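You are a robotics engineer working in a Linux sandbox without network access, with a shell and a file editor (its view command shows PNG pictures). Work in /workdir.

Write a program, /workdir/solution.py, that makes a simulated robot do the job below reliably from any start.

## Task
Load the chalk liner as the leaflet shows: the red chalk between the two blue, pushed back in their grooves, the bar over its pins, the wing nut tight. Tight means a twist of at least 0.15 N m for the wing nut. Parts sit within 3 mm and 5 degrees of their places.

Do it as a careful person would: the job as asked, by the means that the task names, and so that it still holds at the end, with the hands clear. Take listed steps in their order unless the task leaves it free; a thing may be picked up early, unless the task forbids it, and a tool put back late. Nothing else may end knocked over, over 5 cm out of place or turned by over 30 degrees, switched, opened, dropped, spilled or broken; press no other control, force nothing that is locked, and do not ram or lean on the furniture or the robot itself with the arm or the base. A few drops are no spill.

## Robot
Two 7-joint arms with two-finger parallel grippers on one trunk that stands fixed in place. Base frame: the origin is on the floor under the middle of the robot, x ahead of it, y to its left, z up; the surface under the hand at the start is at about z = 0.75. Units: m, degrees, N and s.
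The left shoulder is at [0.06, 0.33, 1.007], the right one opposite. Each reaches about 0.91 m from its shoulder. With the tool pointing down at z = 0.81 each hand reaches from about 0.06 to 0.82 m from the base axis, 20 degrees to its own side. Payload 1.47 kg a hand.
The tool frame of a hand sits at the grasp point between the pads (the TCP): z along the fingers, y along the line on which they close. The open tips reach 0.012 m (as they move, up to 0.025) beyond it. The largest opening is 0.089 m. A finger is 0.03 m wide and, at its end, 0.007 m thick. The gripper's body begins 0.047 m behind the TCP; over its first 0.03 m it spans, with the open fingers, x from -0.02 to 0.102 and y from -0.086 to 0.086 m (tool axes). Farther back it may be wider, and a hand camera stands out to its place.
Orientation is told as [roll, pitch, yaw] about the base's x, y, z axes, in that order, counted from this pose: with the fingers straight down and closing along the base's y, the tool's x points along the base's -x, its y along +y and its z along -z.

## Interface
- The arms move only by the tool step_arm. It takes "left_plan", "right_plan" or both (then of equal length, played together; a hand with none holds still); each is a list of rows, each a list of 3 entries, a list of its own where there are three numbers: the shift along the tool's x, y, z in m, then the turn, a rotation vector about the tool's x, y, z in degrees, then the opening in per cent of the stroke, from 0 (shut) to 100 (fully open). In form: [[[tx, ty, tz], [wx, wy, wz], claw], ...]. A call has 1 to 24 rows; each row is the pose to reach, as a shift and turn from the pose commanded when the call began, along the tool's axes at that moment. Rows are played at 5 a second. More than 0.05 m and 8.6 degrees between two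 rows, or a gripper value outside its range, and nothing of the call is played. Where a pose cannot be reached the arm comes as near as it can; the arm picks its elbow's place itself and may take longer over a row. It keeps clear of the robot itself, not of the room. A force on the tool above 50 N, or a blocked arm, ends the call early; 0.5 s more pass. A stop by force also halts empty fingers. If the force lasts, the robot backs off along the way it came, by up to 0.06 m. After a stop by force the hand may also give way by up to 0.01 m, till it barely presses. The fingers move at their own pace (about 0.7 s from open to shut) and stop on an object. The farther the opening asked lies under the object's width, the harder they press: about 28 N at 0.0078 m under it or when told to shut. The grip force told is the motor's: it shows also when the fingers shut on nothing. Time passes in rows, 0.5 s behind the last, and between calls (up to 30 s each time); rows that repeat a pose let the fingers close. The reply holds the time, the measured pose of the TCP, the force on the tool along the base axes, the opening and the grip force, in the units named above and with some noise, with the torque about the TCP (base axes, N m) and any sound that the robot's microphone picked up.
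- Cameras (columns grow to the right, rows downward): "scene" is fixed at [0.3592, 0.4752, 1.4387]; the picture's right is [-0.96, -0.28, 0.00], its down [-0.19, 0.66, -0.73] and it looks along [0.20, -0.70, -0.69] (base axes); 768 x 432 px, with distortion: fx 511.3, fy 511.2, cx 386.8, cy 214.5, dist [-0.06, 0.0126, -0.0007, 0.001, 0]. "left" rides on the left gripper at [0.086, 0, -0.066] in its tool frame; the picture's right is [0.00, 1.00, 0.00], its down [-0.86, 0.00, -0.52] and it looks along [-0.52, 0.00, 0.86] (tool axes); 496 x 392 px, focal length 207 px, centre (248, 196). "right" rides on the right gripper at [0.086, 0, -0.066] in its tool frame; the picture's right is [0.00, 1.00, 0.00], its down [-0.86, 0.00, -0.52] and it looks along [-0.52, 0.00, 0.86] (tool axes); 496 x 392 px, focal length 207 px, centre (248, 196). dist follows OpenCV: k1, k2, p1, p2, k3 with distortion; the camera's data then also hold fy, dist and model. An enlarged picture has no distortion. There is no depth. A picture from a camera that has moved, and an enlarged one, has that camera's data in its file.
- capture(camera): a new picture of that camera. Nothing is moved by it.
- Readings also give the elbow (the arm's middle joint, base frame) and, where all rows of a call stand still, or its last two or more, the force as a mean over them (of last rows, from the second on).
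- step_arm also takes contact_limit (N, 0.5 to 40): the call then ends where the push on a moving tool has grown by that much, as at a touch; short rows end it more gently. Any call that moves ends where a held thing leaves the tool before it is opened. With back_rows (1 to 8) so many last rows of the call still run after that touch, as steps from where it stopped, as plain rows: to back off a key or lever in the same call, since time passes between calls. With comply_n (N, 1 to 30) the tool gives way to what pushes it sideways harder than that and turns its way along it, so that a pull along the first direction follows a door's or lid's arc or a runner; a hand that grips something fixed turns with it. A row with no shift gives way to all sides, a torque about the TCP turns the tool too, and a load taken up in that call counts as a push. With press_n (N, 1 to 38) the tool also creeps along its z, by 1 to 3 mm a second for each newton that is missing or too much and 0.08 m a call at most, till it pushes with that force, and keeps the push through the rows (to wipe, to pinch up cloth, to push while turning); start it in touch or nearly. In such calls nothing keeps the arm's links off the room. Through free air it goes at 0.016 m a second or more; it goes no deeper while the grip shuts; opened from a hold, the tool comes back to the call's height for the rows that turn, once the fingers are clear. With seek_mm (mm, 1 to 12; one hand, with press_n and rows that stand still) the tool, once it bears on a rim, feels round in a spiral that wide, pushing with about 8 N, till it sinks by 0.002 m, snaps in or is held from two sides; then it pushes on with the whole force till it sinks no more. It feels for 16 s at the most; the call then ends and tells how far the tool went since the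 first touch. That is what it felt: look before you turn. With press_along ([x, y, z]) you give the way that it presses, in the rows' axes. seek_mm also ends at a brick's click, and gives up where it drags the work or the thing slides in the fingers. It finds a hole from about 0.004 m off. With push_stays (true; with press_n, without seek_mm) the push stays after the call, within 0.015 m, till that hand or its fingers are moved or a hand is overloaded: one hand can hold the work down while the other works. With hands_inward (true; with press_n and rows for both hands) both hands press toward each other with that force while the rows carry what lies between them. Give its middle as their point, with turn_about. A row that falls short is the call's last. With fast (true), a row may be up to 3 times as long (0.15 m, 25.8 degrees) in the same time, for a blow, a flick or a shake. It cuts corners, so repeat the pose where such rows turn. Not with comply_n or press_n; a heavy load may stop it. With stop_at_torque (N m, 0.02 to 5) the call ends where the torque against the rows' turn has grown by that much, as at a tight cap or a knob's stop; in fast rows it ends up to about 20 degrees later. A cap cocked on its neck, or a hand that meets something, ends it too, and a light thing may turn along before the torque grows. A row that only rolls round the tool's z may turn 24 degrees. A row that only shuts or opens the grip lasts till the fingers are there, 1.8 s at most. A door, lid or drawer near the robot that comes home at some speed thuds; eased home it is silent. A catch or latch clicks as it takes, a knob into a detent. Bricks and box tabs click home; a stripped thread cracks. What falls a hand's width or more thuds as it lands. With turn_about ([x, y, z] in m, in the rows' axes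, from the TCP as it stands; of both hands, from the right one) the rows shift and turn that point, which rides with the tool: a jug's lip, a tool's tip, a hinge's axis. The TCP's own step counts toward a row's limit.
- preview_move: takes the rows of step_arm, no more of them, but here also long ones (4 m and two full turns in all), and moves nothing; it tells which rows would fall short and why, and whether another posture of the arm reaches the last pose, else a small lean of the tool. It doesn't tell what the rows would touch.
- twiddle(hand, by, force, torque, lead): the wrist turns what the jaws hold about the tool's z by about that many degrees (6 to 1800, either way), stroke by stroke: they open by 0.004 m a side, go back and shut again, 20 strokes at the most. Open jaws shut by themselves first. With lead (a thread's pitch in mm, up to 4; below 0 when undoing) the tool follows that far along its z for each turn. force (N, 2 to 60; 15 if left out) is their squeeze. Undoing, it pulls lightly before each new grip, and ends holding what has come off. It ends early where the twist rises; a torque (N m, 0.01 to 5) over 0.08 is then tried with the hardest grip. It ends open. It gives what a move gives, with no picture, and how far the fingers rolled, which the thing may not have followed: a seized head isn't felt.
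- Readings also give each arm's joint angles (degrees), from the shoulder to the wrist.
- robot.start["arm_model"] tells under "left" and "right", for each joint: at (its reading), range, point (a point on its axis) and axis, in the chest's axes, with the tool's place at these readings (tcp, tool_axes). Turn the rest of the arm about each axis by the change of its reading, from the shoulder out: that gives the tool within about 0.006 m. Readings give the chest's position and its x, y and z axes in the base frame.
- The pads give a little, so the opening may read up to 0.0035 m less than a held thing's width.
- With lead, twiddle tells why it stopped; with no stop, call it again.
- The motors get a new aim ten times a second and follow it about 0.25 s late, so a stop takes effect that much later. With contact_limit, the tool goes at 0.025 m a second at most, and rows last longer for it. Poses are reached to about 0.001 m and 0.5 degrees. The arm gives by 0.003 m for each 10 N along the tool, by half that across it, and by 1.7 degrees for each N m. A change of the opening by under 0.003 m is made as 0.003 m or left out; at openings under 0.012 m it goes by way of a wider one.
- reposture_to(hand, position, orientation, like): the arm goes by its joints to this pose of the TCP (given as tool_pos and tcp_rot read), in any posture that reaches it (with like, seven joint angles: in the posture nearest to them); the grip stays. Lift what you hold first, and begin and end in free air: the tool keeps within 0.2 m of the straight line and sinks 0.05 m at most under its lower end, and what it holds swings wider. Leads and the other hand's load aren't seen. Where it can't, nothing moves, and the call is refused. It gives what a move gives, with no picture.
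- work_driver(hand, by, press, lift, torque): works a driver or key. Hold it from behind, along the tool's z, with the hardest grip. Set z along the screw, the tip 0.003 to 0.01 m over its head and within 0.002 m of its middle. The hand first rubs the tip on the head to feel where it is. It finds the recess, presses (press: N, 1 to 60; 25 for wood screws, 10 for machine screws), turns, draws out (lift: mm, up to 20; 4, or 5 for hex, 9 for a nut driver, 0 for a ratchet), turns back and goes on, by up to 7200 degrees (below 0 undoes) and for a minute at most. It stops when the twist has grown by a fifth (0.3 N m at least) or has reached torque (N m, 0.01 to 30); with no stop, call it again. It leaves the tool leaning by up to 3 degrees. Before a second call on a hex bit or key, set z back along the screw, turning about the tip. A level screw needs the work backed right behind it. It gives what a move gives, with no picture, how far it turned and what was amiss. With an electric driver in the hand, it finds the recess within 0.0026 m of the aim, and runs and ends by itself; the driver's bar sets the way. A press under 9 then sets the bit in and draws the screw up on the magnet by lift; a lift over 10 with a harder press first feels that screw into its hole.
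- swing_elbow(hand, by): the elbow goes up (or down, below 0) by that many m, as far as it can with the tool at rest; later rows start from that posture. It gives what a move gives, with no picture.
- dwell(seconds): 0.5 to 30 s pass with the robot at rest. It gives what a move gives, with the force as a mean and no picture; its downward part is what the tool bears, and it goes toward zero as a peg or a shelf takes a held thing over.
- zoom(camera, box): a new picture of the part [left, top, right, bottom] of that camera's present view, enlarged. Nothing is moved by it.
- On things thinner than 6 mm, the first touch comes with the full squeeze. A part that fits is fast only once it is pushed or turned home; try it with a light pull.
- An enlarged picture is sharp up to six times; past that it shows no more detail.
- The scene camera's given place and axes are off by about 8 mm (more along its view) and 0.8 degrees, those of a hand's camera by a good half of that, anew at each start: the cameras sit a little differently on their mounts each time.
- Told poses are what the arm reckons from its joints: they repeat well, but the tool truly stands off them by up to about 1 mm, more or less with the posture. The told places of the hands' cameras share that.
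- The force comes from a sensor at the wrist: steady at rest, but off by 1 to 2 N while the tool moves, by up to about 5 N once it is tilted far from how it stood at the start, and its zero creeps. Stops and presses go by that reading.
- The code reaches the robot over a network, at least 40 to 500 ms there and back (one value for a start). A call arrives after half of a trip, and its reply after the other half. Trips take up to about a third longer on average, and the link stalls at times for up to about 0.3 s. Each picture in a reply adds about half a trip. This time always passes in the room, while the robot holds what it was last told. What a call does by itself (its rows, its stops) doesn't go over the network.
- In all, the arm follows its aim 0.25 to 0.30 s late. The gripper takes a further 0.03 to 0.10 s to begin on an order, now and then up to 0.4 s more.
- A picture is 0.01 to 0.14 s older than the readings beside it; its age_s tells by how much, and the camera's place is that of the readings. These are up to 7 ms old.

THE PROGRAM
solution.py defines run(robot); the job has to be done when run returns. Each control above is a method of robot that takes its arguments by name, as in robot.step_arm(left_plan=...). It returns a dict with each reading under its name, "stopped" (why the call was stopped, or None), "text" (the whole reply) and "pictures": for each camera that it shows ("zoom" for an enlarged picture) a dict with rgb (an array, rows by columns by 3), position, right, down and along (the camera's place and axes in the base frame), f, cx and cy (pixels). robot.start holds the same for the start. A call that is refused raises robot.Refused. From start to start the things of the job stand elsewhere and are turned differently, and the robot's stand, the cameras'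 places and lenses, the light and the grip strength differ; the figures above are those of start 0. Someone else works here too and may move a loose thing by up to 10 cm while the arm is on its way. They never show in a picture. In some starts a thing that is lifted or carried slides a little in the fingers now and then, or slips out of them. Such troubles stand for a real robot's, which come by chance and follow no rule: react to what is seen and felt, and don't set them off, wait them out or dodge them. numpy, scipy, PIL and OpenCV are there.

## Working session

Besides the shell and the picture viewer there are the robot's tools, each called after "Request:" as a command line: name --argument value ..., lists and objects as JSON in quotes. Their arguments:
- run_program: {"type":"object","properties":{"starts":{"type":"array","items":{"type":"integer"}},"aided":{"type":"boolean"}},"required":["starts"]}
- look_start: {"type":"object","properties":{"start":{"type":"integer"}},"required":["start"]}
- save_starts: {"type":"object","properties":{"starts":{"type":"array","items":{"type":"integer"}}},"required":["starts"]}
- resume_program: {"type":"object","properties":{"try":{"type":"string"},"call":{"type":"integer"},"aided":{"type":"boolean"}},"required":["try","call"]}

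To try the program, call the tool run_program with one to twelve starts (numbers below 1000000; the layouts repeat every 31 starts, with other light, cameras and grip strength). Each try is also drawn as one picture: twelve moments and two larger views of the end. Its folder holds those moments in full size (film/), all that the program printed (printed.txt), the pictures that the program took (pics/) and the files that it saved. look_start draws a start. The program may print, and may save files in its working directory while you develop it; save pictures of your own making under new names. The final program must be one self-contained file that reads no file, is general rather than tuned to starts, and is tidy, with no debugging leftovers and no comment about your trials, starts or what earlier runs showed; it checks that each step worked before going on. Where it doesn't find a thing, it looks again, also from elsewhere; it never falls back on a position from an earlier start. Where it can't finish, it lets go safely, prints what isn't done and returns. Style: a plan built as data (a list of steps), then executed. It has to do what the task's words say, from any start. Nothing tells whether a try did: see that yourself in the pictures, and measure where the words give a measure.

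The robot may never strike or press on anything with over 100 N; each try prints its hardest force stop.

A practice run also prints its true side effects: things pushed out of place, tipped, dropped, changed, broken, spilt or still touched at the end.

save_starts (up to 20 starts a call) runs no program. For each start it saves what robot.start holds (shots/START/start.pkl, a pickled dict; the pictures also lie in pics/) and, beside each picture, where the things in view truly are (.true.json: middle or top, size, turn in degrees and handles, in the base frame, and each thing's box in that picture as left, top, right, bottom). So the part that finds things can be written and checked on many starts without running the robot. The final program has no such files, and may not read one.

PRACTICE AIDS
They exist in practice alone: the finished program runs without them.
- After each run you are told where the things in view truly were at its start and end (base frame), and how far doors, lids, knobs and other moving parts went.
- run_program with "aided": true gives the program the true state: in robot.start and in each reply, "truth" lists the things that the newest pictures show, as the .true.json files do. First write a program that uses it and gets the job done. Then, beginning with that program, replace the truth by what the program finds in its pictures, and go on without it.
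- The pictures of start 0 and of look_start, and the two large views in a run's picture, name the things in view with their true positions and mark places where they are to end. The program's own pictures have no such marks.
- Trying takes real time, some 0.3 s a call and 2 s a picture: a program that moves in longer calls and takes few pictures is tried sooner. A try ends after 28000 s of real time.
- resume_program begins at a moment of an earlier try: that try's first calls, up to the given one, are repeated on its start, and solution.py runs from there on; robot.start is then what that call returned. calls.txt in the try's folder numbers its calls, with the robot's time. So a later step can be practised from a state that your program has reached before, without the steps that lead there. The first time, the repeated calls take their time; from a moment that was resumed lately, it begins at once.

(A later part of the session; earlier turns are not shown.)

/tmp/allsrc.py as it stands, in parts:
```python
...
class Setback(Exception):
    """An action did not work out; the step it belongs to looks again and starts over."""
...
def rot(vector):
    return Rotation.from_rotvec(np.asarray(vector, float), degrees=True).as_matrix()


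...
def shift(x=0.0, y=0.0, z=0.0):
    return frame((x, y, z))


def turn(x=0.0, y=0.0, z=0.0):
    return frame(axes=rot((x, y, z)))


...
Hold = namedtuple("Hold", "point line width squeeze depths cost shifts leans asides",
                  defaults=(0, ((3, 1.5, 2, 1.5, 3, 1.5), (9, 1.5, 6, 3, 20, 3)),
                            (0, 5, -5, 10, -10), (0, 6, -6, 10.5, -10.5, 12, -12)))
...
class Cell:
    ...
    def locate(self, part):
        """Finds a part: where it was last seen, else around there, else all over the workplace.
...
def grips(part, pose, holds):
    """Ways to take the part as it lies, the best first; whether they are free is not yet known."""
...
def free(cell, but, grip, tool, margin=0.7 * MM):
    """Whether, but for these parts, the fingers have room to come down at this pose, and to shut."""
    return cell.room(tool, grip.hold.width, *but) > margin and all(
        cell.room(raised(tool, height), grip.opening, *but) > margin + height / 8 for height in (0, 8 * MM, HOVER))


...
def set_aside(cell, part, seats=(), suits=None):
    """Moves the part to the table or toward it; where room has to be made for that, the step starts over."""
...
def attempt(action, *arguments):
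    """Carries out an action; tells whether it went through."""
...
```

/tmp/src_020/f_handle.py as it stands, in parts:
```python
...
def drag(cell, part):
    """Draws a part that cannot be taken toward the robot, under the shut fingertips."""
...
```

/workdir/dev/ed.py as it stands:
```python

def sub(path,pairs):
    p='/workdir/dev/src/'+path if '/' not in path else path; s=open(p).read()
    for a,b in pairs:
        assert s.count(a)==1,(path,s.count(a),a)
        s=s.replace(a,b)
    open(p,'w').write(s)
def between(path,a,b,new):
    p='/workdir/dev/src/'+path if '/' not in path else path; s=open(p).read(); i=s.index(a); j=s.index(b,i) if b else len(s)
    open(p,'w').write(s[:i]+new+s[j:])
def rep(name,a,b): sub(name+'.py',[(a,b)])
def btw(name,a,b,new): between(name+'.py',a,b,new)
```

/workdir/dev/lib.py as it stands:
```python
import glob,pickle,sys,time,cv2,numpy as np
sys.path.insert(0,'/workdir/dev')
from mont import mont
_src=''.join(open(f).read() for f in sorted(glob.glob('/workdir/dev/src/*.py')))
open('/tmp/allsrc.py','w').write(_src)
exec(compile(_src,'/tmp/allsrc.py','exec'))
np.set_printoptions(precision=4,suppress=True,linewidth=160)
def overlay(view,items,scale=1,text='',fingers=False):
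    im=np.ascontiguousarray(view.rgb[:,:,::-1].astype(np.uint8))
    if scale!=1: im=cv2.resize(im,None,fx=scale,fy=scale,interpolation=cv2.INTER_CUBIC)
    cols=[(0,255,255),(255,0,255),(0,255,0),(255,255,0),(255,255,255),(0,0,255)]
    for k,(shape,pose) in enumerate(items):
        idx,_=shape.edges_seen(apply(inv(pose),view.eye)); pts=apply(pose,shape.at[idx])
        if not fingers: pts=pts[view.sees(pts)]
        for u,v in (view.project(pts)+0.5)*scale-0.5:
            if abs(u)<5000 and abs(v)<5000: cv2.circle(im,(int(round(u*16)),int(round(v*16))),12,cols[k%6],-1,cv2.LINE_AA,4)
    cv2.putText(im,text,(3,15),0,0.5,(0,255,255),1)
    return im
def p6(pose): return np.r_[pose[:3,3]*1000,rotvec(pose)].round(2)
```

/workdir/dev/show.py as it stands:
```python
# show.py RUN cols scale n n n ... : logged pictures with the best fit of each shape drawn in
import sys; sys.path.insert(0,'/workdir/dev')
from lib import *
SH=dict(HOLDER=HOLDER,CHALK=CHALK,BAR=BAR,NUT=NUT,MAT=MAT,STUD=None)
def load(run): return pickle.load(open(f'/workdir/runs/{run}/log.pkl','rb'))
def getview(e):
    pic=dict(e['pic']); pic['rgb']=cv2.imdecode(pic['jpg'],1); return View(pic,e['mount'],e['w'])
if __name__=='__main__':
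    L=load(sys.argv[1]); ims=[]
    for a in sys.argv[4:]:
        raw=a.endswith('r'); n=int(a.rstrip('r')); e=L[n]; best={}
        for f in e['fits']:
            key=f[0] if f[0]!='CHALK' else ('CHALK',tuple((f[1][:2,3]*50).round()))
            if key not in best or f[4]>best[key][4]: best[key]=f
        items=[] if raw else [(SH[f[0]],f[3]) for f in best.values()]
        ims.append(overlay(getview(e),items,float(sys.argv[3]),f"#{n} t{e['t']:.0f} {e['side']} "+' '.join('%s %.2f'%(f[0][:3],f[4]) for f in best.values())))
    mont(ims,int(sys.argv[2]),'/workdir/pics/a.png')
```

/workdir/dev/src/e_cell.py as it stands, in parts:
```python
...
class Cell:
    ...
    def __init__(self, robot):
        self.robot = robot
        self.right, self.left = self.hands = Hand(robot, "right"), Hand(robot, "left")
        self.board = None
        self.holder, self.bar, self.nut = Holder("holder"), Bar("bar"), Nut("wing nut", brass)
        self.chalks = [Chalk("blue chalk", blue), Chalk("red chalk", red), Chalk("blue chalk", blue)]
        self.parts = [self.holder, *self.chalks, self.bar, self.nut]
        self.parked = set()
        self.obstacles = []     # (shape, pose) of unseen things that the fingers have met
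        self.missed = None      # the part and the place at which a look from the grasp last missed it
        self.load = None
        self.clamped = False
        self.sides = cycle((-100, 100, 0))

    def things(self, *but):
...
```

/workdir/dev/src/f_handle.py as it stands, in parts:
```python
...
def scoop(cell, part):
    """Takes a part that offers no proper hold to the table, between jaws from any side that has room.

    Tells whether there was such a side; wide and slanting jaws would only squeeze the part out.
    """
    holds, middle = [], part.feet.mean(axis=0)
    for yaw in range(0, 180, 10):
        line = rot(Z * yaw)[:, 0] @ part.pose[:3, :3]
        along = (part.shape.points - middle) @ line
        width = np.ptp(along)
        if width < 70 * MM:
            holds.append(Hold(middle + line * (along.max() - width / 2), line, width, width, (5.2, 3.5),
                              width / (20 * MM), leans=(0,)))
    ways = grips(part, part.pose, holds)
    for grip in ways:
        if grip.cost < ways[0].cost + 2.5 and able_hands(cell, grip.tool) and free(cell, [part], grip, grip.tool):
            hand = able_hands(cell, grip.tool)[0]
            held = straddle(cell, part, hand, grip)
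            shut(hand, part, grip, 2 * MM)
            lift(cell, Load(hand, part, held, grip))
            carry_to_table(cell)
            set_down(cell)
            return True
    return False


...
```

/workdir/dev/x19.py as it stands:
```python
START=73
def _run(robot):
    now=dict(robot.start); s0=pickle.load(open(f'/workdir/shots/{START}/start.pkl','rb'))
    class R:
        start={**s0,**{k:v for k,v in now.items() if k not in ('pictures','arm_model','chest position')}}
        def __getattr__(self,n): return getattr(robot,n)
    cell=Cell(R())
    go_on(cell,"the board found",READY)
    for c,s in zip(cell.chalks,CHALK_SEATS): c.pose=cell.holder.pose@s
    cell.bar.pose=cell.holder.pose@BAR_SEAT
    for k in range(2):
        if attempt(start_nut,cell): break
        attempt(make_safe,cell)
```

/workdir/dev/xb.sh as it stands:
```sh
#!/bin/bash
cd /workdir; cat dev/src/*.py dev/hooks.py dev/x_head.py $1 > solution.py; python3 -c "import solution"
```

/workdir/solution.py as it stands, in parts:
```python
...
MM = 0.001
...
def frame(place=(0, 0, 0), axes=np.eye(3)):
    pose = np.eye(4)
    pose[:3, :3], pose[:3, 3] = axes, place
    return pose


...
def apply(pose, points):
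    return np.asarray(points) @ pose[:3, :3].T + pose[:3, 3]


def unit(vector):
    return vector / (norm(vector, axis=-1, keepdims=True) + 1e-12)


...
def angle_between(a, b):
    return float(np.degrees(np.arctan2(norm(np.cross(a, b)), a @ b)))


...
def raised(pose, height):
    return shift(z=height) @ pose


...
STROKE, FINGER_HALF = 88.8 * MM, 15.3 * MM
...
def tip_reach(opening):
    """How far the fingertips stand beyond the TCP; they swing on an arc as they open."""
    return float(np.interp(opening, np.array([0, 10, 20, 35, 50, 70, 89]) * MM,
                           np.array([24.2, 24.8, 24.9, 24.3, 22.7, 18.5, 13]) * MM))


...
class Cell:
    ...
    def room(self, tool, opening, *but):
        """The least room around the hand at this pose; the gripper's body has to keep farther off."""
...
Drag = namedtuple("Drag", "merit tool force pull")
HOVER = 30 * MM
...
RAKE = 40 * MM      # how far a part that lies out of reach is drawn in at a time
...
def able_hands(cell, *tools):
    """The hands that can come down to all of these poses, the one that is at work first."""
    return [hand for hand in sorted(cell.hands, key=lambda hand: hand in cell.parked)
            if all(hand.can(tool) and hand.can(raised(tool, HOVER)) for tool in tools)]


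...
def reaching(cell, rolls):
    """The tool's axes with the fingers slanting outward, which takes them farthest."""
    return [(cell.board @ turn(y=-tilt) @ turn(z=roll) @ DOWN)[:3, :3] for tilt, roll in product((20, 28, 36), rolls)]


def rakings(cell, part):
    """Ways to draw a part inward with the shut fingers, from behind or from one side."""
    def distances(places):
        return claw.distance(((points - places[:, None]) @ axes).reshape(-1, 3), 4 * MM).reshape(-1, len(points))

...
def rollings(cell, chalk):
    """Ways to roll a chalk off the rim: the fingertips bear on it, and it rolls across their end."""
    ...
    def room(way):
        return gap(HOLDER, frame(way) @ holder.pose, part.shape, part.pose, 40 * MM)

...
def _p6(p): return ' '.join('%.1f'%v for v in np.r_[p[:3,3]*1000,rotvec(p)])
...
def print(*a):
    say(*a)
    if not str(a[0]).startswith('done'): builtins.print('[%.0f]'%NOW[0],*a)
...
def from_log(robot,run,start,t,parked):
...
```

```bash
cd /workdir; r=$(ls -d runs/*/ | tail -1); echo $r; grep -v "see \|on_holder\|spin\|draw_off\|held #\|play" $r/trace.txt | cut -c1-190 | sed 's/stopped in row.*  at/ at/' | sed -n 10,70p
```

```text
runs/073_start73/
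[ 431.0] done: the right hand calibrated
[ 431.0] == ready_holder ()
[ 438.6]   confirm holder #12 True best 0.67 675.4 -123.6 763.3 0.3 0.0 -0.0
[ 441.2]   confirm blue chalk #14 True best 0.78 710.4 -186.4 778.4 -0.0 0.0 89.8
[ 443.5]   confirm blue chalk #16 True best 0.76 640.2 -186.4 778.6 -0.0 0.0 90.5
[ 443.5] done: the holder found and clear
[ 443.5] == start_nut ()
[ 452.8]   reposture right [-41.0, -10.3, 16.2, 121.1, 3.2, 68.6, -116.4] -> [-112.2, 48.7, 112.4, 117.4, -44.0, 86.9, -77.5]
[ 457.1]   confirm wing nut #17 True best 0.75 781.2 67.8 772.3 90.8 90.6 52.5
[ 457.1] scoop wing nut
[ 474.7]   feel left way [  7.    0.2 -18.8] went [  7.6   0.3 -18.7] z [ 0.34  0.   -0.94] x [0.94 0.   0.34] False
[ 478.1]   feel left way [-16.9  36.3   0. ] went [-17.   36.1   0.7] z [ 0.34  0.   -0.94] x [0.94 0.   0.34] False
[ 479.4] rake wing nut True
[ 487.2]   confirm wing nut #20 True best 0.77 781.0 67.8 772.3 90.8 90.7 52.4
[ 487.2] scoop wing nut
[ 502.8]   feel left way [  6.4   0.3 -18.4] went [  6.5   0.3 -18.2] z [ 0.34  0.   -0.94] x [0.94 0.   0.34] False
[ 506.3]   feel left way [-16.9  36.3   0. ] went [-17.3  36.4   0.7] z [ 0.34 -0.   -0.94] x [0.94 0.   0.34] False
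[ 507.7] rake wing nut True
[ 515.0]   confirm wing nut #23 True best 0.75 781.3 67.7 772.3 90.8 90.7 52.4
[ 515.0] scoop wing nut
[ 530.2]   feel left way [  7.1  -0.4 -18.7] went [  6.8  -0.4 -18.3] z [ 0.34  0.   -0.94] x [0.94 0.   0.34] False
[ 533.5]   feel left way [-16.9  36.3   0. ] went [-17.4  36.2   0. ] z [ 0.34 -0.   -0.94] x [0.94 0.   0.34] False
[ 534.9] rake wing nut True
[ 541.7]   confirm wing nut #26 True best 0.77 781.0 67.3 772.3 90.8 90.6 52.4
[ 541.7] scoop wing nut
[ 558.1]   feel left way [  7.3  -1.1 -18.4] went [  7.7  -1.7 -18.7] z [ 0.34  0.   -0.94] x [0.94 0.   0.34] False
[ 561.5]   feel left way [-16.9  36.3   0. ] went [-16.8  36.4   0.6] z [ 0.34 -0.   -0.94] x [ 0.94 -0.    0.34] False
[ 562.9] rake wing nut True
[ 569.7]   confirm wing nut #29 True best 0.77 780.8 68.3 772.3 90.7 90.7 52.4
[ 569.7] scoop wing nut
[ 585.8]   feel left way [  6.4  -0.2 -18. ] went [  6.4  -0.9 -17.3] z [ 0.34  0.   -0.94] x [0.94 0.   0.34] False
[ 589.1]   feel left way [-16.9  36.3   0. ] went [-16.8  36.6  -0.2] z [ 0.34 -0.01 -0.94] x [ 0.94 -0.01  0.34] False
[ 590.5] rake wing nut True
[ 597.6]   confirm wing nut #32 True best 0.77 781.1 68.6 772.3 90.9 90.7 52.4
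[ 597.6] scoop wing nut
[ 614.8]   feel left way [  7.2   0.3 -18.7] went [  7.6   0.6 -19.1] z [ 0.34  0.   -0.94] x [0.94 0.   0.34] False
[ 618.1]   feel left way [-16.9  36.3   0. ] went [-17.1  36.1  -0.7] z [ 0.34 -0.   -0.94] x [ 0.94 -0.    0.34] False
[ 619.5] rake wing nut True
[ 626.5]   confirm wing nut #35 True best 0.54 777.5 72.6 768.9 61.7 70.9 51.3
[ 626.5] scoop wing nut
[ 644.1]   feel left way [  6.8   0.4 -18.7] went [  6.3   0.8 -18.7] z [ 0.34  0.   -0.94] x [ 0. -1. -0.] False
[ 646.8] STOP left stopped in row 10 (left hand): the force on the tool changed by as much as was asked; the commanded pose now l at [765.7  76.8 794.1] F [0.2 1.2 1.2] M [-0.12 -0.03 -0.02]
[ 646.8]   feel left way [-16.9 -36.3   0. ] went [ -8.6 -20.7   0.5] z [ 0.34  0.   -0.94] x [-0. -1. -0.] True
[ 648.1] rake wing nut True
[ 652.2]   confirm wing nut #37 True best 0.63 776.7 57.1 768.9 76.7 70.3 88.7
[ 652.2] scoop wing nut
[ 668.6]   feel left way [ 11.2  -0.2 -16.5] went [ 10.8  -0.1 -16.8] z [ 0.59  0.   -0.81] x [-0.  1. -0.] False
[ 672.0]   feel left way [-28.3  28.3   0. ] went [-28.1  28.    0.3] z [ 0.59 -0.   -0.81] x [ 0.01  1.   -0.  ] False
[ 673.3] rake wing nut True
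[ 673.3]   setback: the wing nut could not be taken so as to fit
[ 673.3] == make_safe ()
[ 674.7] == start_nut ()
[ 682.8]   confirm wing nut #40 True best 0.54 775.9 68.1 768.9 63.8 68.4 48.1
[ 682.8] scoop wing nut
[ 698.6]   feel left way [  6.5  -0.1 -19.1] went [  7.1  -0.3 -19.8] z [ 0.34  0.   -0.94] x [ 0. -1. -0.] False
[ 702.0]   feel left way [-28.3 -28.3   0. ] went [-28.9 -28.2   0.2] z [ 0.35  0.   -0.94] x [ 0. -1. -0.] False
[ 703.4] rake wing nut True
[ 711.6]   confirm wing nut #43 True best 0.64 773.9 51.0 769.0 73.7 76.3 93.4
[ 711.6] scoop wing nut
[ 727.5]   feel left way [ 11.3   0.5 -16.3] went [ 10.8   0.3 -16.2] z [ 0.59  0.   -0.81] x [-0.  1. -0.] False
[ 730.9]   feel left way [-28.3  28.3   0. ] went [-28.3  28.8  -0.5] z [ 0.59 -0.   -0.81] x [ 0.  1. -0.] False
```

```bash
cd /workdir; r=runs/073_start73; grep -v "see \|on_holder\|spin\|draw_off\|held #\|play\|scoop\|rake wing" $r/trace.txt | cut -c1-190 | sed 's/stopped in row.*  at/ at/' | sed -n 50,100p; python3 dev/show.py 073_start73 4 0.8 17 18 35 36 37 38 40 43
```

```text
[ 727.5]   feel left way [ 11.3   0.5 -16.3] went [ 10.8   0.3 -16.2] z [ 0.59  0.   -0.81] x [-0.  1. -0.] False
[ 730.9]   feel left way [-28.3  28.3   0. ] went [-28.3  28.8  -0.5] z [ 0.59 -0.   -0.81] x [ 0.  1. -0.] False
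[ 737.3]   confirm wing nut #45 True best 0.58 770.9 68.3 768.9 63.0 69.8 49.4
[ 751.5]   feel left way [ 11.4  -0.2 -16.1] went [ 11.2  -0.3 -16.4] z [ 0.59  0.   -0.81] x [0.81 0.   0.59] False
[ 754.9]   feel left way [-28.3 -28.3   0. ] went [-28.  -28.7   0.8] z [ 0.59 -0.   -0.81] x [0.81 0.   0.59] False
[ 764.3]   confirm wing nut #48 True best 0.65 770.0 55.1 768.9 76.2 71.2 89.6
[ 781.4]   feel left way [ 11.2  -0.2 -16.2] went [ 11.3  -0.4 -15.9] z [ 0.59  0.   -0.81] x [-0.  1. -0.] False
[ 784.7]   feel left way [-28.3  28.3   0. ] went [-28.4  28.    0.4] z [ 0.59 -0.01 -0.81] x [-0.    1.   -0.01] False
[ 796.4]   confirm wing nut #51 True best 0.62 768.9 67.0 769.0 64.1 68.6 47.9
[ 796.4] pick wing nut left cost 3.28 w 34.0 tool [774.8  64.5 790.6] z [ 0.21  0.   -0.98] x [-0.98  0.   -0.21] held 10.3 2.5 19.9 -41.5 -73.5 69.5 [ -2.  70.  65.  45. -58.  88.  18.]
[ 812.5]   jaws 0.0 -> 12.0 sq 23.6 planned 34.0
[ 822.6] STOP left stopped in row 13 (left hand): the force on the tool changed by as much as was asked; the commanded pose now l at [512.4  23.2 784.1] F [-0.1  0.9  0.4] M [-0.18  0.02 -0.
[ 832.4]   confirm wing nut #55 True best 0.72 488.5 30.3 760.3 66.5 -117.8 -67.8
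[ 832.4] pick wing nut right cost 1.80 w 34.8 tool [480.8  35.1 775.7] z [-0. -0. -1.] x [-0.86  0.51  0.  ] held -9.1 -0.0 15.4 -46.7 46.7 -80.9 [-112.   49.  112.  117.  -44.   87.  -78.]
[ 853.5]   jaws 27.8 -> 34.8 sq 18.8 planned 34.8
[ 854.9] put_down 596.8 9.6 769.0 89.4 -12.6 12.6 tool z [ 0.23 -0.52 -0.82] x [-0.17 -0.86  0.49] wrist_at 144
[ 867.5] STOP right stopped in row 7 (right hand): the force on the tool changed by as much as was asked; the commanded pose now l at [592.7   8.4 786.2] F [0.4 0.4 0. ] M [-0.01  0.08  0.01
[ 872.7]   confirm wing nut #60 True best 0.67 597.3 9.1 769.0 88.5 -18.8 18.7
[ 872.7] pick wing nut right cost 1.18 w 34.8 tool [590.3  -7.3 784.8] z [ 0.4  -0.   -0.91] x [-0. -1.  0.] held -16.5 0.0 17.3 -69.3 69.3 -69.2 [ 19.  47.  26.  69. -20.  69. 145.]
[ 884.8]   jaws 27.8 -> 34.8 sq 19.1 planned 34.8
[ 886.1] put_down 515.3 -62.2 752.9 22.0 0.0 0.0 tool z [ 0.09 -0.92 -0.38] x [-0.01 -0.38  0.92] wrist_at 133
[ 894.3] STOP right stopped in row 6 (right hand): the force on the tool changed by as much as was asked; the commanded pose now l at [513.4 -51.2 775.7] F [ 1.7 -0.1 -0.1] M [ 0.05  0.18 -0
[ 900.1]   confirm wing nut #65 True best 0.61 515.4 -61.8 750.5 -0.2 -0.0 -0.0
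[ 900.1] pick wing nut right cost 0.00 w 2.8 tool [515.4 -61.7 785.1] z [-0. -0. -1.] x [-1.  0.  0.] held -0.0 0.0 34.7 -0.0 180.0 0.0 [ 15.  25.  22. 104. -11.  53. 142.]
[ 915.9]   jaws 0.0 -> 2.9 sq 21.3 planned 2.8
[ 919.0] STOP right stopped in row 1 (right hand): the held thing left the tool; the commanded pose is now the measured one at [518.4 -63.9 826.1] F [-0.4  0.2  0. ] M [-0.02 -0.06  0.  ]
[ 919.0]   setback: the right hand was stopped: stopped in row 1 (right hand): the held thing left the tool; the commanded pose is now the measured one
[ 919.0] == make_safe ()
[ 926.7]   confirm wing nut #70 True best 0.77 516.4 -84.3 760.4 120.2 1.8 1.0
```

View /workdir/pics/a.png

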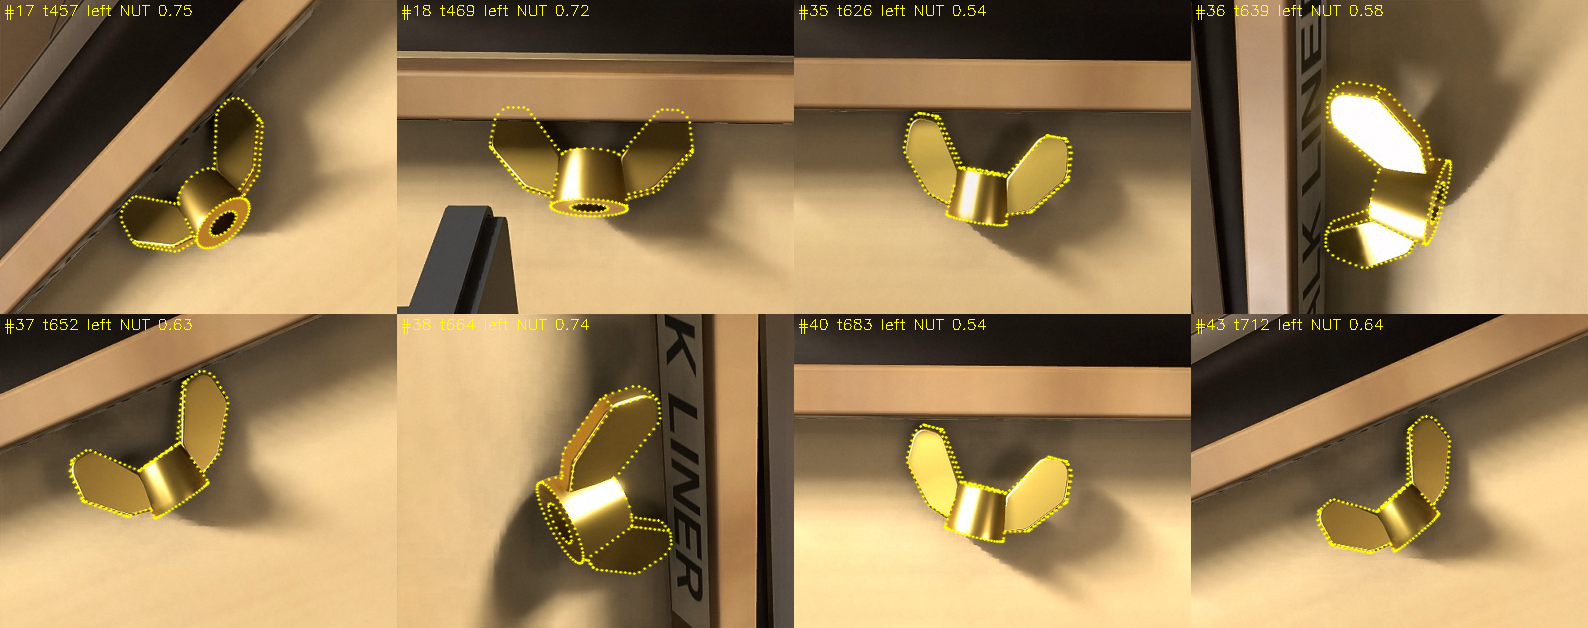

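```bash
cd /workdir; cp -r dev/src /tmp/src_073; cat > /tmp/e5.py <<'EOF'
import sys; sys.path.insert(0,'/workdir/dev')
from ed import *
btw('f_handle','    for axes in reaching(cell, (180, 90, -90)):','def rollings(cell, chalk):','''    for axes in reaching(cell, (180, 135, -135, 90, -90, 60, -60)):
        corners = claw.points @ axes.T
        edge = corners[corners[:, 2] < corners[:, 2].min() + 0.5 * MM].mean(axis=0)
        if able_hands(cell, frame(part.place - edge, axes)):
            places = spots[np.abs(distances(spots - edge).min(axis=1) - 2.5 * MM) < MM] - edge
            behind = (distances(places - RAKE / 4 * cell.board[:3, 0]) < -MM).mean(axis=1)
            for pull in pulls:
                for place, hooked, caught in zip(places, behind, distances(places + pull / 5) < -1.2 * MM):
                    if caught.mean() > 0.005:
                        miss = norm(np.cross(points[caught].mean(axis=0) - part.place, unit(pull))[2])
                        merit = (caught.mean() / 3 + hooked) * -pull[0] / (miss + 15 * MM)
                        yield Drag(merit, frame(place, axes), 2.5, pull)


''')
EOF
python3 /tmp/e5.py; cat > dev/t_rim.py <<'EOF'
import sys; sys.path.insert(0,'/workdir'); 
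import os,time; os.chdir('/tmp')
from solution import *
import solution as S
from builtins import print
class R:
    start={}
np.set_printoptions(suppress=True,precision=2)
def first(cell,part,n=1):
    t=time.time(); ways=sorted([*rakings(cell, part), *rollings(cell, part)], key=lambda drag: -drag.merit); t1=time.time()-t
    for k,(m,tool,force,pull) in enumerate(ways):
        if (able_hands(cell, tool)
                and all(cell.room(frame(pull * share) @ tool, 0, part) > 1.5 * MM for share in (0, 0.5, 1))
                and cell.room(raised(tool, HOVER), STROKE / 2) > 3 * MM):
            tip=apply(inv(cell.board)@tool,(0,0,tip_reach(0)))
            print('   way',k,'of',len(ways),'merit %.3f'%m,force,able_hands(cell,tool)[0].side,'tilt %.0f'%angle_between(tool[:3,2],-Z),'x',tool[:3,0],'pull',pull*1000,'tip',tip*1000,'t %.1f %.1f'%(t1,time.time()-t)); n-=1
            if not n: return
    print('   none of',len(ways),'t %.1f %.1f'%(t1,time.time()-t))
if __name__=='__main__':
    for t in (469,639,664):
        cell=from_log(R(),'073_start73',73,t,['right']); print(S._p6(inv(cell.board)@cell.nut.pose)); first(cell,cell.nut,2)
EOF
dev/xb.sh dev/x19.py; timeout 500 python3 dev/t_rim.py; awk '$2>452 && $2<460' runs/073_start73/calls.txt
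```

```text
97.3 211.4 9.8 90.7 90.3 52.3
   way 1844 of 2562 merit 0.030 2.5 left tilt 28 x [-0.44  0.87 -0.23] pull [-28.28 -28.28  -0.  ] tip [108.21 228.2   12.41] t 5.4 7.4
   way 1884 of 2562 merit 0.027 2.5 left tilt 28 x [-0.44  0.87 -0.23] pull [-37.09 -14.99  -0.  ] tip [108.21 228.2   12.41] t 5.4 7.5
93.7 180.6 6.5 60.7 72.4 52.3
   way 3363 of 5167 merit 0.029 2.5 left tilt 20 x [ 0.66 -0.71  0.24] pull [-28.28 -28.28  -0.  ] tip [101.79 198.65   7.39] t 5.2 8.5
   way 3500 of 5167 merit 0.025 2.5 left tilt 20 x [ 0.66 -0.71  0.24] pull [-16.9  -36.25  -0.  ] tip [101.79 198.65   7.39] t 5.2 8.7
87.5 196.6 6.5 76.7 70.4 88.6
   way 182 of 4523 merit 0.168 2.5 left tilt 20 x [ 0. -1. -0.] pull [-37.09 -14.99  -0.  ] tip [112.85 207.89   8.38] t 4.9 5.1
   way 183 of 4523 merit 0.168 2.5 left tilt 20 x [-0.  1. -0.] pull [-37.09 -14.99  -0.  ] tip [112.85 207.89   8.38] t 4.9 5.1
313 452.8 s reposture_to
314 457.1 s step_arm
315 457.1 s zoom
```

```bash
cd /workdir; sed -i 's/(469,639,664)/(460,630,655)/' dev/t_rim.py; timeout 500 python3 dev/t_rim.py; cat > dev/x20.py <<'EOF'
def _run(robot):
    cell=from_log(robot,'073_start73',73,460,['right'])
    for k in range(2):
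        def go():
            for _ in range(8):
                cell.locate(cell.nut)
                if cell.nut.place[0]<0.7: return
                set_aside(cell,cell.nut)
            raise Setback('still there')
        if attempt(go): break
        attempt(make_safe,cell)
EOF
dev/xb.sh dev/x20.py
```

```text
106.0 193.2 9.8 90.8 90.6 52.5
   way 2054 of 2364 merit 0.007 2.5 left tilt 28 x [ 0.62 -0.71  0.33] pull [-16.9  -36.25  -0.  ] tip [112.73 207.91  13.39] t 4.9 7.0
   way 2104 of 2364 merit 0.006 2.5 left tilt 28 x [0.62 0.71 0.33] pull [-16.91  36.25  -0.  ] tip [112.73 177.65  13.39] t 4.9 7.0
102.3 198.0 6.4 61.7 70.9 51.3
   way 4027 of 4884 merit 0.011 2.5 left tilt 36 x [ 0.57 -0.71  0.42] pull [-16.9  -36.25  -0.  ] tip [112.11 211.61  11.2 ] t 4.8 8.7
   way 4154 of 4884 merit 0.010 2.5 left tilt 28 x [ 0. -1. -0.] pull [-16.91  36.25  -0.  ] tip [113.53 161.48   5.22] t 4.8 8.8
101.4 182.5 6.4 76.7 70.3 88.7
   way 3612 of 4586 merit 0.013 2.5 left tilt 36 x [-0.  1. -0.] pull [-28.28  28.28  -0.  ] tip [113.83 159.78  10.06] t 4.8 8.2
   way 3641 of 4586 merit 0.013 2.5 left tilt 20 x [0.66 0.71 0.24] pull [-16.91  36.25  -0.  ] tip [104.99 161.65   7.34] t 4.8 8.3
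```

Request:
resume_program --try "073_start73" --call 314 --aided true

```text
start 73: the program ran to its end; ended at 847 s after 183 calls; force stops 0; side effects: none; picture: runs/074_start73/film.png
truly, at the start (base frame, m): blue chalk middle [0.676, -0.335, 0.775], turned -90.0 degrees; red chalk middle [0.631, -0.335, 0.775], turned -90.0 degrees; blue chalk middle [0.721, -0.335, 0.775], turned -90.0 degrees; clamp bar middle [0.67, 0.07, 0.774], turned 180.0 degrees; wing nut middle [0.765, 0.07, 0.771], turned -90.0 degrees; liner holder middle [0.675, -0.108, 0.781], turned 180.0 degrees
truly, at the end (base frame, m): blue chalk middle [0.71, -0.186, 0.778], turned 90.0 degrees; red chalk middle [0.675, -0.186, 0.778], turned 90.0 degrees; blue chalk middle [0.641, -0.186, 0.778], turned 90.0 degrees; clamp bar middle [0.675, -0.147, 0.787], turned 180.0 degrees; wing nut middle [0.514, 0.028, 0.756], turned 14.0 degrees; liner holder middle [0.675, -0.106, 0.781], turned -180.0 degrees; liner parts board middle [0.695, -0.13, 0.764], turned -90.0 degrees; stationery drawer middle [0.464, -0.05, 0.637], slid to 0.0 (shut 0.0, open 0.27); index card middle [0.76, 0.27, 0.751], turned -87.0 degrees; liner leaflet middle [0.926, -0.083, 0.883], turned -87.0 degrees; rubber stamp middle [0.86, 0.28, 0.789], turned -85.0 degrees
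truly, parts that move: stationery drawer slides from 0 (shut) to 270 (open) mm: 0 at the start, 0 to 0 on the way, 0 at the end
[715]   setback: still there
```

```bash
cd /workdir; r=$(ls -d runs/*/ | tail -1); echo $r; grep -v "see \|on_holder\|spin\|draw_off\|held #\|play\|scoop\|rake wing" $r/trace.txt | cut -c1-170 | sed 's/stopped in row.*  at/ at/' | head -60
```

```text
runs/074_start73/
[ 456.4] == go ()
[ 458.4]   confirm wing nut #0 True best 0.77 780.9 67.3 772.3 90.9 90.6 52.4
[ 477.3]   feel left way [  9.   -0.8 -17.9] went [  8.2  -1.1 -18.6] z [ 0.47  0.   -0.88] x [ 0.62 -0.71  0.33] False
[ 479.4] STOP left stopped in row 8 (left hand): the force on the tool changed by as much as was asked; the commanded pose now li at [768.7  66.1 797.5] F [0.  0.4 0.1] M
[ 479.4]   feel left way [-16.9 -36.3   0. ] went [ -6.8 -16.2   1. ] z [ 0.47  0.   -0.88] x [ 0.63 -0.7   0.33] True
[ 488.3]   confirm wing nut #3 True best 0.59 776.4 63.7 769.0 78.9 65.2 84.7
[ 511.1]   feel left way [ 11.9  -0.2 -15.5] went [ 11.9  -1.1 -15.8] z [ 0.59  0.   -0.81] x [-0.  1. -0.] False
[ 514.5]   feel left way [-28.3  28.3   0. ] went [-29.   28.8   0.6] z [ 0.59 -0.   -0.81] x [ 0.  1. -0.] False
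[ 525.1]   confirm wing nut #6 True best 0.55 775.8 74.3 768.9 65.1 66.8 45.9
[ 545.1]   feel left way [ 11.9   0.4 -15.7] went [ 12.   -0.1 -16.1] z [ 0.59  0.   -0.81] x [ 0.57 -0.71  0.42] False
[ 548.5]   feel left way [-28.3 -28.3   0. ] went [-27.8 -28.2   0.8] z [ 0.58 -0.   -0.81] x [ 0.57 -0.71  0.41] False
[ 557.8]   confirm wing nut #9 True best 0.78 779.6 72.1 772.3 93.4 86.8 50.2
[ 576.5]   feel left way [ 10.    0.  -17.7] went [ 10.2   0.1 -17.5] z [ 0.47  0.   -0.88] x [ 0.62 -0.71  0.33] False
[ 579.9]   feel left way [-16.9 -36.3   0. ] went [-16.7 -35.9  -0.4] z [ 0.48 -0.   -0.88] x [ 0.62 -0.71  0.34] False
[ 588.8]   confirm wing nut #12 True best 0.58 774.9 68.4 769.0 85.0 60.6 89.4
[ 609.6]   feel left way [ 11.8   0.5 -15.6] went [ 11.1   0.7 -15.3] z [ 0.59  0.   -0.81] x [0.57 0.71 0.42] False
[ 613.0]   feel left way [-28.3  28.3   0. ] went [-27.8  28.4  -0.7] z [ 0.58 -0.   -0.81] x [0.58 0.71 0.41] False
[ 622.1]   confirm wing nut #15 True best 0.77 779.1 69.4 772.3 95.5 83.7 48.5
[ 642.6]   feel left way [  9.3  -0.1 -16.4] went [  9.8  -0.3 -16. ] z [ 0.47  0.   -0.88] x [-0.44 -0.87 -0.23] False
[ 646.0]   feel left way [-16.9  36.3   0. ] went [-17.2  35.9  -0.2] z [ 0.46 -0.   -0.89] x [-0.45 -0.87 -0.23] False
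[ 656.0]   confirm wing nut #18 True best 0.55 775.3 72.5 768.9 64.0 68.1 47.5
[ 675.9]   feel left way [  9.4  -0.3 -18.1] went [  9.9  -0.6 -18.7] z [ 0.47  0.   -0.88] x [ 0. -1. -0.] False
[ 679.2]   feel left way [-28.3 -28.3   0. ] went [-29.  -28.    1.1] z [ 0.46  0.   -0.89] x [ 0. -1. -0.] False
[ 689.1]   confirm wing nut #21 True best 0.63 773.9 59.1 769.0 63.5 78.2 77.8
[ 709.9] STOP left stopped in row 11 (left hand): the force on the tool changed by as much as was asked; the commanded pose now l at [780.9  96.  789.7] F [-0.4  1.1  0.6
[ 709.9]   feel left way [  7.1  -0.1 -19.3] went [  7.2  -0.6 -19.2] z [ 0.34  0.   -0.94] x [ 0. -1. -0.] True
[ 713.3]   feel left way [-28.3 -28.3   0. ] went [-27.8 -27.5   0.2] z [ 0.34  0.   -0.94] x [-0. -1. -0.] False
[ 714.6]   setback: still there
[ 714.6] == make_safe ()
[ 716.0] == go ()
[ 718.0]   confirm wing nut #23 True best 0.65 769.2 42.0 768.9 75.6 72.3 90.4
[ 737.5]   feel left way [  9.7   0.8 -16.8] went [  9.9   1.  -16.8] z [ 0.47  0.   -0.88] x [-0.44 -0.87 -0.23] False
[ 739.9] STOP left stopped in row 9 (left hand): the force on the tool changed by as much as was asked; the commanded pose now li at [756.8  38.2 795.7] F [0.3 0.8 0.6] M
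[ 739.9]   feel left way [-28.3  28.3   0. ] went [-13.9  12.    3.5] z [ 0.47 -0.   -0.88] x [-0.44 -0.87 -0.24] True
[ 750.8]   confirm wing nut #26 True best 0.66 763.5 47.0 768.9 47.1 85.9 69.3
[ 750.8] pick wing nut left cost 3.20 w 32.5 tool [769.9  51.4 790.6] z [ 0.2  -0.04 -0.98] x [-0.96  0.17 -0.21] held 9.9 -5.5 20.1 -65.2 -49.3 43.5 [ -3.  70.  67.  48.
[ 769.5]   jaws 0.0 -> 9.1 sq 23.6 planned 32.5
[ 772.2] STOP left stopped in row 4 (left hand): the held thing left the tool; the commanded pose is now the measured one at [769.5  52.2 835.5] F [-0.4  1.3  0.1] M [-0.
[ 779.9] STOP left stopped in row 14 (left hand): the force on the tool changed by as much as was asked; the commanded pose now l at [512.3  26.3 777.3] F [-0.2  1.1  0.5
[ 779.9]   feel left way [  0.    0.  -33.6] went [  0.1   0.  -31.4] z [ 0.2  -0.03 -0.98] x [-0.96  0.16 -0.2 ] True
[ 785.4]   confirm wing nut #29 False best 0.02 506.7 21.8 757.0 47.1 86.1 69.8
[ 815.2]   confirm wing nut #42 True best 0.77 779.0 60.1 772.3 26.2 -145.6 -83.9
[ 815.2] pick wing nut left cost 2.59 w 23.8 tool [773.2  68.2 790.8] z [ 0.21 -0.   -0.98] x [-0.98  0.   -0.21] held -1.8 -8.1 19.3 -61.2 21.3 -12.3 [  0.  65.  52.  46
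[ 831.1]   jaws 0.0 -> 14.0 sq 23.6 planned 23.8
[ 841.7] STOP left stopped in row 14 (left hand): the force on the tool changed by as much as was asked; the commanded pose now l at [511.4  25.2 780.4] F [-0.3  1.   0.3
[ 847.1]   confirm wing nut #45 True best 0.72 516.4 20.6 760.3 17.6 -149.5 -86.0
```

```bash
cd /workdir; cat > dev/t_scoop.py <<'EOF'
import sys; sys.path.insert(0,'/workdir/dev')
from t_rim import *
def sc(cell,part,depths):
    holds, middle = [], part.feet.mean(axis=0)
    for yaw in range(0, 180, 10):
        line = rot(Z * yaw)[:, 0] @ part.pose[:3, :3]
        along = (part.shape.points - middle) @ line
        width = np.ptp(along)
        if width < 70 * MM:
            holds.append(Hold(middle + line * (along.max() - width / 2), line, width, width, depths, width / (20 * MM), leans=(0,)))
    ways = grips(part, part.pose, holds); n=0
    for grip in ways:
        if able_hands(cell, grip.tool) and free(cell, [part], grip, grip.tool):
            tip=apply(inv(cell.board)@grip.tool,(0,0,tip_reach(grip.hold.width)))
            print('   cost %.2f (best %.2f) w %.0f'%(grip.cost,ways[0].cost,grip.hold.width*1000),'z',grip.tool[:3,2],'y',grip.tool[:3,1],'tip',tip*1000, 'hub in tool',(apply(inv(grip.tool)@part.pose,middle)-tip_reach(grip.hold.width)*Z)*1000); n+=1
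            if n==2: return
    print('   none')
for t in (460,630,655):
    cell=from_log(R(),'073_start73',73,t,['right']); print(S._p6(inv(cell.board)@cell.nut.pose)); sc(cell,cell.nut,(5.2,3.5,2,0.8))
    for dy in (-0.1,-0.19,-0.3):
        p=cell.nut.pose; cell.nut.pose=shift(y=dy)@p; print(' dy',dy); sc(cell,cell.nut,(5.2,3.5,2,0.8)); cell.nut.pose=p
EOF
timeout 550 python3 dev/t_scoop.py
```

```text
106.0 193.2 9.8 90.8 90.6 52.5
   cost 3.72 (best 0.95) w 35 z [ 0.21 -0.   -0.98] y [0. 1. 0.] tip [104.42 193.18   4.4 ] hub in tool [-6. -0. -2.]
   cost 3.72 (best 0.95) w 35 z [ 0.21 -0.   -0.98] y [-0. -1. -0.] tip [104.42 193.18   4.4 ] hub in tool [ 6.  0. -2.]
 dy -0.1
   none
 dy -0.19
   cost 3.72 (best 0.95) w 35 z [ 0.21 -0.   -0.98] y [0. 1. 0.] tip [104.41   3.18   4.4 ] hub in tool [-6. -0. -2.]
   cost 3.72 (best 0.95) w 35 z [ 0.21 -0.   -0.98] y [-0. -1. -0.] tip [104.41   3.18   4.4 ] hub in tool [ 6.  0. -2.]
 dy -0.3
   cost 2.95 (best 0.95) w 35 z [ 0.1  -0.02 -0.99] y [ 0.17  0.98 -0.  ] tip [ 100.11 -104.11    3.02] hub in tool [-10.5   -0.98  -3.5 ]
   cost 2.96 (best 0.95) w 35 z [ 0.1  -0.   -0.99] y [-0. -1. -0.] tip [  99.79 -106.82    3.02] hub in tool [10.5  0.  -3.5]
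102.3 198.0 6.4 61.7 70.9 51.3
   cost 4.08 (best 0.90) w 34 z [ 0.21 -0.   -0.98] y [0. 1. 0.] tip [101.01 196.45   4.42] hub in tool [-6.   0.9 -0.8]
   cost 4.08 (best 0.90) w 34 z [ 0.21 -0.   -0.98] y [-0. -1. -0.] tip [101.01 196.45   4.42] hub in tool [ 6.  -0.9 -0.8]
 dy -0.1
   none
 dy -0.19
   cost 3.32 (best 0.90) w 34 z [ 0.1  -0.   -0.99] y [0. 1. 0.] tip [96.47  6.45  3.36] hub in tool [-10.5   0.9  -2. ]
   cost 3.32 (best 0.90) w 34 z [ 0.1  -0.   -0.99] y [-0. -1. -0.] tip [96.47  6.45  3.36] hub in tool [10.5 -0.9 -2. ]
 dy -0.3
   cost 2.78 (best 0.90) w 34 z [ 0.1  -0.   -0.99] y [-0. -1. -0.] tip [ 101.1  -103.55    2.34] hub in tool [ 6.  -0.9 -3.5]
   cost 3.18 (best 0.90) w 34 z [ 0.1  -0.   -0.99] y [-0. -1. -0.] tip [ 100.95 -103.55    3.83] hub in tool [ 6.  -0.9 -2. ]
101.4 182.5 6.4 76.7 70.3 88.7
   cost 4.08 (best 0.88) w 34 z [ 0.21  0.   -0.98] y [0. 1. 0.] tip [100.12 184.67   4.41] hub in tool [-6.   -1.34 -0.8 ]
   cost 4.08 (best 0.88) w 34 z [ 0.21  0.   -0.98] y [-0. -1. -0.] tip [100.12 184.67   4.41] hub in tool [ 6.    1.34 -0.8 ]
 dy -0.1
   cost 6.22 (best 0.88) w 34 z [ 0.59 -0.   -0.81] y [-0. -1. -0.] tip [114.79  84.67  11.97] hub in tool [-10.5    1.34  -0.8 ]
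   cost 6.66 (best 0.88) w 34 z [ 0.59 -0.   -0.81] y [-0. -1. -0.] tip [116.    84.67  12.85] hub in tool [-12.     1.34  -0.8 ]
 dy -0.19
   cost 3.28 (best 0.88) w 33 z [ 0.1  -0.02 -0.99] y [0.17 0.98 0.  ] tip [96.22 -2.17  3.35] hub in tool [-10.5   -2.77  -2.  ]
   cost 3.32 (best 0.88) w 34 z [ 0.1   0.   -0.99] y [0. 1. 0.] tip [95.59 -5.33  3.35] hub in tool [-10.5   -1.34  -2.  ]
 dy -0.3
   cost 2.78 (best 0.88) w 34 z [ 0.1   0.   -0.99] y [-0. -1. -0.] tip [ 100.22 -115.33    2.33] hub in tool [ 6.    1.34 -3.5 ]
   cost 3.18 (best 0.88) w 34 z [ 0.1   0.   -0.99] y [-0. -1. -0.] tip [ 100.06 -115.33    3.83] hub in tool [ 6.    1.34 -2.  ]
```

```bash
cd /workdir; cat > /tmp/e6.py <<'EOF'
import sys; sys.path.insert(0,'/workdir/dev')
from ed import *
rep('f_handle','''    Tells whether there was such a side; wide and slanting jaws would only squeeze the part out.
    """
    holds, middle = [], part.feet.mean(axis=0)
''','''    Tells whether there was such a side.  Wide, slanting or shallow jaws may only squeeze the part out,
    so they get their chance every other time.
    """
    holds, middle = [], part.feet.mean(axis=0)
    depths, leeway = ((5.2, 3.5, 2, 0.8), 3.4) if next(cell.bold) else ((5.2, 3.5), 2.5)
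''')
rep('f_handle','width, width, (5.2, 3.5),\n','width, width, depths,\n')
rep('f_handle','if grip.cost < ways[0].cost + 2.5 and able_hands(cell, grip.tool) and free(cell, [part], grip, grip.tool):','if grip.cost < ways[0].cost + leeway and able_hands(cell, grip.tool) and free(cell, [part], grip, grip.tool):')
rep('e_cell','''        self.sides = cycle((-100, 100, 0))
''','''        self.sides, self.bold = cycle((-100, 100, 0)), cycle((False, True))
''')
EOF
python3 /tmp/e6.py; dev/xb.sh dev/x20.py; cat > dev/t_far2.py <<'EOF'
import sys; sys.path.insert(0,'/workdir/dev')
from t_rim import *
cell=from_log(R(),'055_start45',15,150,['left']); print(S._p6(cell.holder.pose))
for y in (-0.22,-0.1,0,0.1,0.22):
  for x in (0.1168,0.100):
    part=cell.chalks[0]; old=part.pose; part.pose=cell.board@shift(x,y,0.005)@turn(z=90)
    print(x,y); first(cell,part); part.pose=old
EOF
timeout 500 python3 dev/t_far2.py
```

```text
724.3 -124.5 763.5 -0.1 -0.2 0.2
0.1168 -0.22
   way 10066 of 10086 merit 0.001 2.5 right tilt 28 x [ 0. -1. -0.] pull [-16.96  36.23  -0.  ] tip [ 113.83 -277.99    5.29] t 7.5 16.4
0.1 -0.22
   way 20 of 787 merit 0.060 2.5 right tilt 28 x [ 0. -1. -0.] pull [-16.96  36.23  -0.  ] tip [ 113.08 -242.02    9.29] t 4.9 4.9
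0.1168 -0.1
   way 10066 of 10086 merit 0.001 2.5 right tilt 28 x [ 0. -1. -0.] pull [-16.96  36.23  -0.  ] tip [ 113.83 -157.99    5.29] t 7.4 14.9
0.1 -0.1
   way 336 of 10086 merit 0.191 2.5 right tilt 28 x [ 0. -1. -0.] pull [-40.    -0.06  -0.  ] tip [113.12 -98.02   9.29] t 7.3 7.6
0.1168 0
   none of 7249 t 5.0 10.2
0.1 0
   way 1041 of 8746 merit 0.123 2.5 right tilt 20 x [ 0. -1. -0.] pull [-37.11  14.92  -0.  ] tip [113.5  -10.02   8.39] t 6.1 7.1
0.1168 0.1
   none of 1940 t 1.5 2.3
0.1 0.1
   way 2390 of 2679 merit 0.006 2.5 left tilt 36 x [0.81 0.   0.59] pull [-16.85 -36.28  -0.  ] tip [111.4  150.    10.99] t 2.2 5.0
0.1168 0.22
   none of 48 t 2.3 2.3
0.1 0.22
   way 12 of 48 merit 0.046 12 left tilt 20 x [ 0. -1. -0.] pull [-13.58  -0.02  -2.39] tip [101.37 220.     7.09] t 2.7 2.7
```

Request:
resume_program --try "073_start73" --call 314 --aided true

```text
start 73: the program ran to its end; ended at 567 s after 50 calls; force stops 0; side effects: none; picture: runs/075_start73/film.png
truly, at the start (base frame, m): blue chalk middle [0.676, -0.335, 0.775], turned -90.0 degrees; red chalk middle [0.631, -0.335, 0.775], turned -90.0 degrees; blue chalk middle [0.721, -0.335, 0.775], turned -90.0 degrees; clamp bar middle [0.67, 0.07, 0.774], turned 180.0 degrees; wing nut middle [0.765, 0.07, 0.771], turned -90.0 degrees; liner holder middle [0.675, -0.108, 0.781], turned 180.0 degrees
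truly, at the end (base frame, m): blue chalk middle [0.71, -0.186, 0.778], turned 90.0 degrees; red chalk middle [0.675, -0.186, 0.778], turned 90.0 degrees; blue chalk middle [0.641, -0.186, 0.778], turned 90.0 degrees; clamp bar middle [0.675, -0.147, 0.787], turned 180.0 degrees; wing nut middle [0.791, 0.058, 0.772], turned -106.0 degrees; liner leaflet middle [0.926, -0.083, 0.883], turned -87.0 degrees; liner parts board middle [0.696, -0.13, 0.764], turned -90.0 degrees; liner holder middle [0.676, -0.106, 0.781], turned 180.0 degrees; index card middle [0.76, 0.27, 0.751], turned -87.0 degrees; ink pad middle [1.0, 0.28, 0.758], turned -90.0 degrees; pay envelope middle [1.118, -0.048, 0.804], turned 2.0 degrees; card box middle [1.118, -0.05, 0.792], turned -87.0 degrees; stationery drawer middle [0.464, -0.05, 0.637], slid to 0.0 (shut 0.0, open 0.27); cleaner spray middle [1.16, 0.28, 0.862], turned -110.0 degrees
truly, parts that move: stationery drawer slides from 0 (shut) to 270 (open) mm: 0 at the start, 0 to 0 on the way, 0 at the end
[505]   setback: the wing nut does not come up
[565]   setback: there is no room beside the wing nut
```

```bash
cd /workdir; r=$(ls -d runs/*/ | tail -1); echo $r; grep -v "see \|on_holder\|spin\|draw_off\|held #\|play\|scoop\|rake wing" $r/trace.txt | cut -c1-170 | sed 's/stopped in row.*  at/ at/' | head -40
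```

```text
runs/075_start73/
[ 456.4] == go ()
[ 458.4]   confirm wing nut #0 True best 0.77 780.9 67.3 772.3 90.9 90.6 52.4
[ 475.9]   feel left way [ 10.    0.4 -16.6] went [ 10.5  -0.1 -16.5] z [ 0.47  0.   -0.88] x [ 0.62 -0.71  0.33] False
[ 479.3]   feel left way [-16.9 -36.3   0. ] went [-16.6 -35.   -0.3] z [ 0.46  0.   -0.89] x [ 0.62 -0.71  0.33] False
[ 487.7]   confirm wing nut #3 True best 0.60 777.0 63.5 769.0 77.9 67.3 86.4
[ 487.7] pick wing nut left cost 4.08 w 34.0 tool [770.7  64.9 790.7] z [ 0.21 -0.   -0.98] x [-0.98  0.   -0.21] held -1.6 -1.4 22.6 -74.0 -46.7 82.3 [ -4.  74.  76.  44
[ 503.7]   jaws 0.0 -> 22.1 sq 23.5 planned 34.0
[ 504.8] STOP left stopped in row 3 (left hand): the force on the tool changed by as much as was asked; the commanded pose now li at [770.2  66.5 797.5] F [-4.4  3.3  6.6
[ 504.8]   feel left way [ 0.  0. 15.] went [-0.5  0.3  5.3] z [ 0.21 -0.01 -0.98] x [-0.98  0.01 -0.21] True
[ 504.8]   setback: the wing nut does not come up
[ 504.8] == make_safe ()
[ 505.9] STOP left stopped in row 3 (left hand): the held thing left the tool; the commanded pose is now the measured one at [770.8  66.1 814.3] F [-0.4  1.4  0. ] M [-0.
[ 511.5]   confirm wing nut #6 True best 0.71 785.0 64.3 769.7 67.5 13.3 90.8
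[ 511.5] == go ()
[ 517.8]   confirm wing nut #7 True best 0.71 784.6 64.2 769.1 66.4 14.4 90.1
[ 538.4]   feel left way [ 12.2   0.4 -15.2] went [ 12.5   0.3 -14.8] z [ 0.59  0.   -0.81] x [0.81 0.   0.59] False
[ 541.8]   feel left way [-16.9 -36.3   0. ] went [-16.9 -36.2   0. ] z [ 0.59 -0.   -0.81] x [0.81 0.   0.59] False
[ 552.8]   confirm wing nut #10 True best 0.68 784.4 61.6 770.1 67.6 8.4 82.5
[ 552.8] pick wing nut left cost 4.09 w 31.5 tool [772.1  58.9 793.2] z [ 0.2  -0.04 -0.98] x [-0.96  0.17 -0.21] held -6.6 4.9 25.0 -100.2 -85.8 92.8 [ -4.  72.  73.  47
[ 564.9]   setback: there is no room beside the wing nut
[ 564.9] == make_safe ()
```

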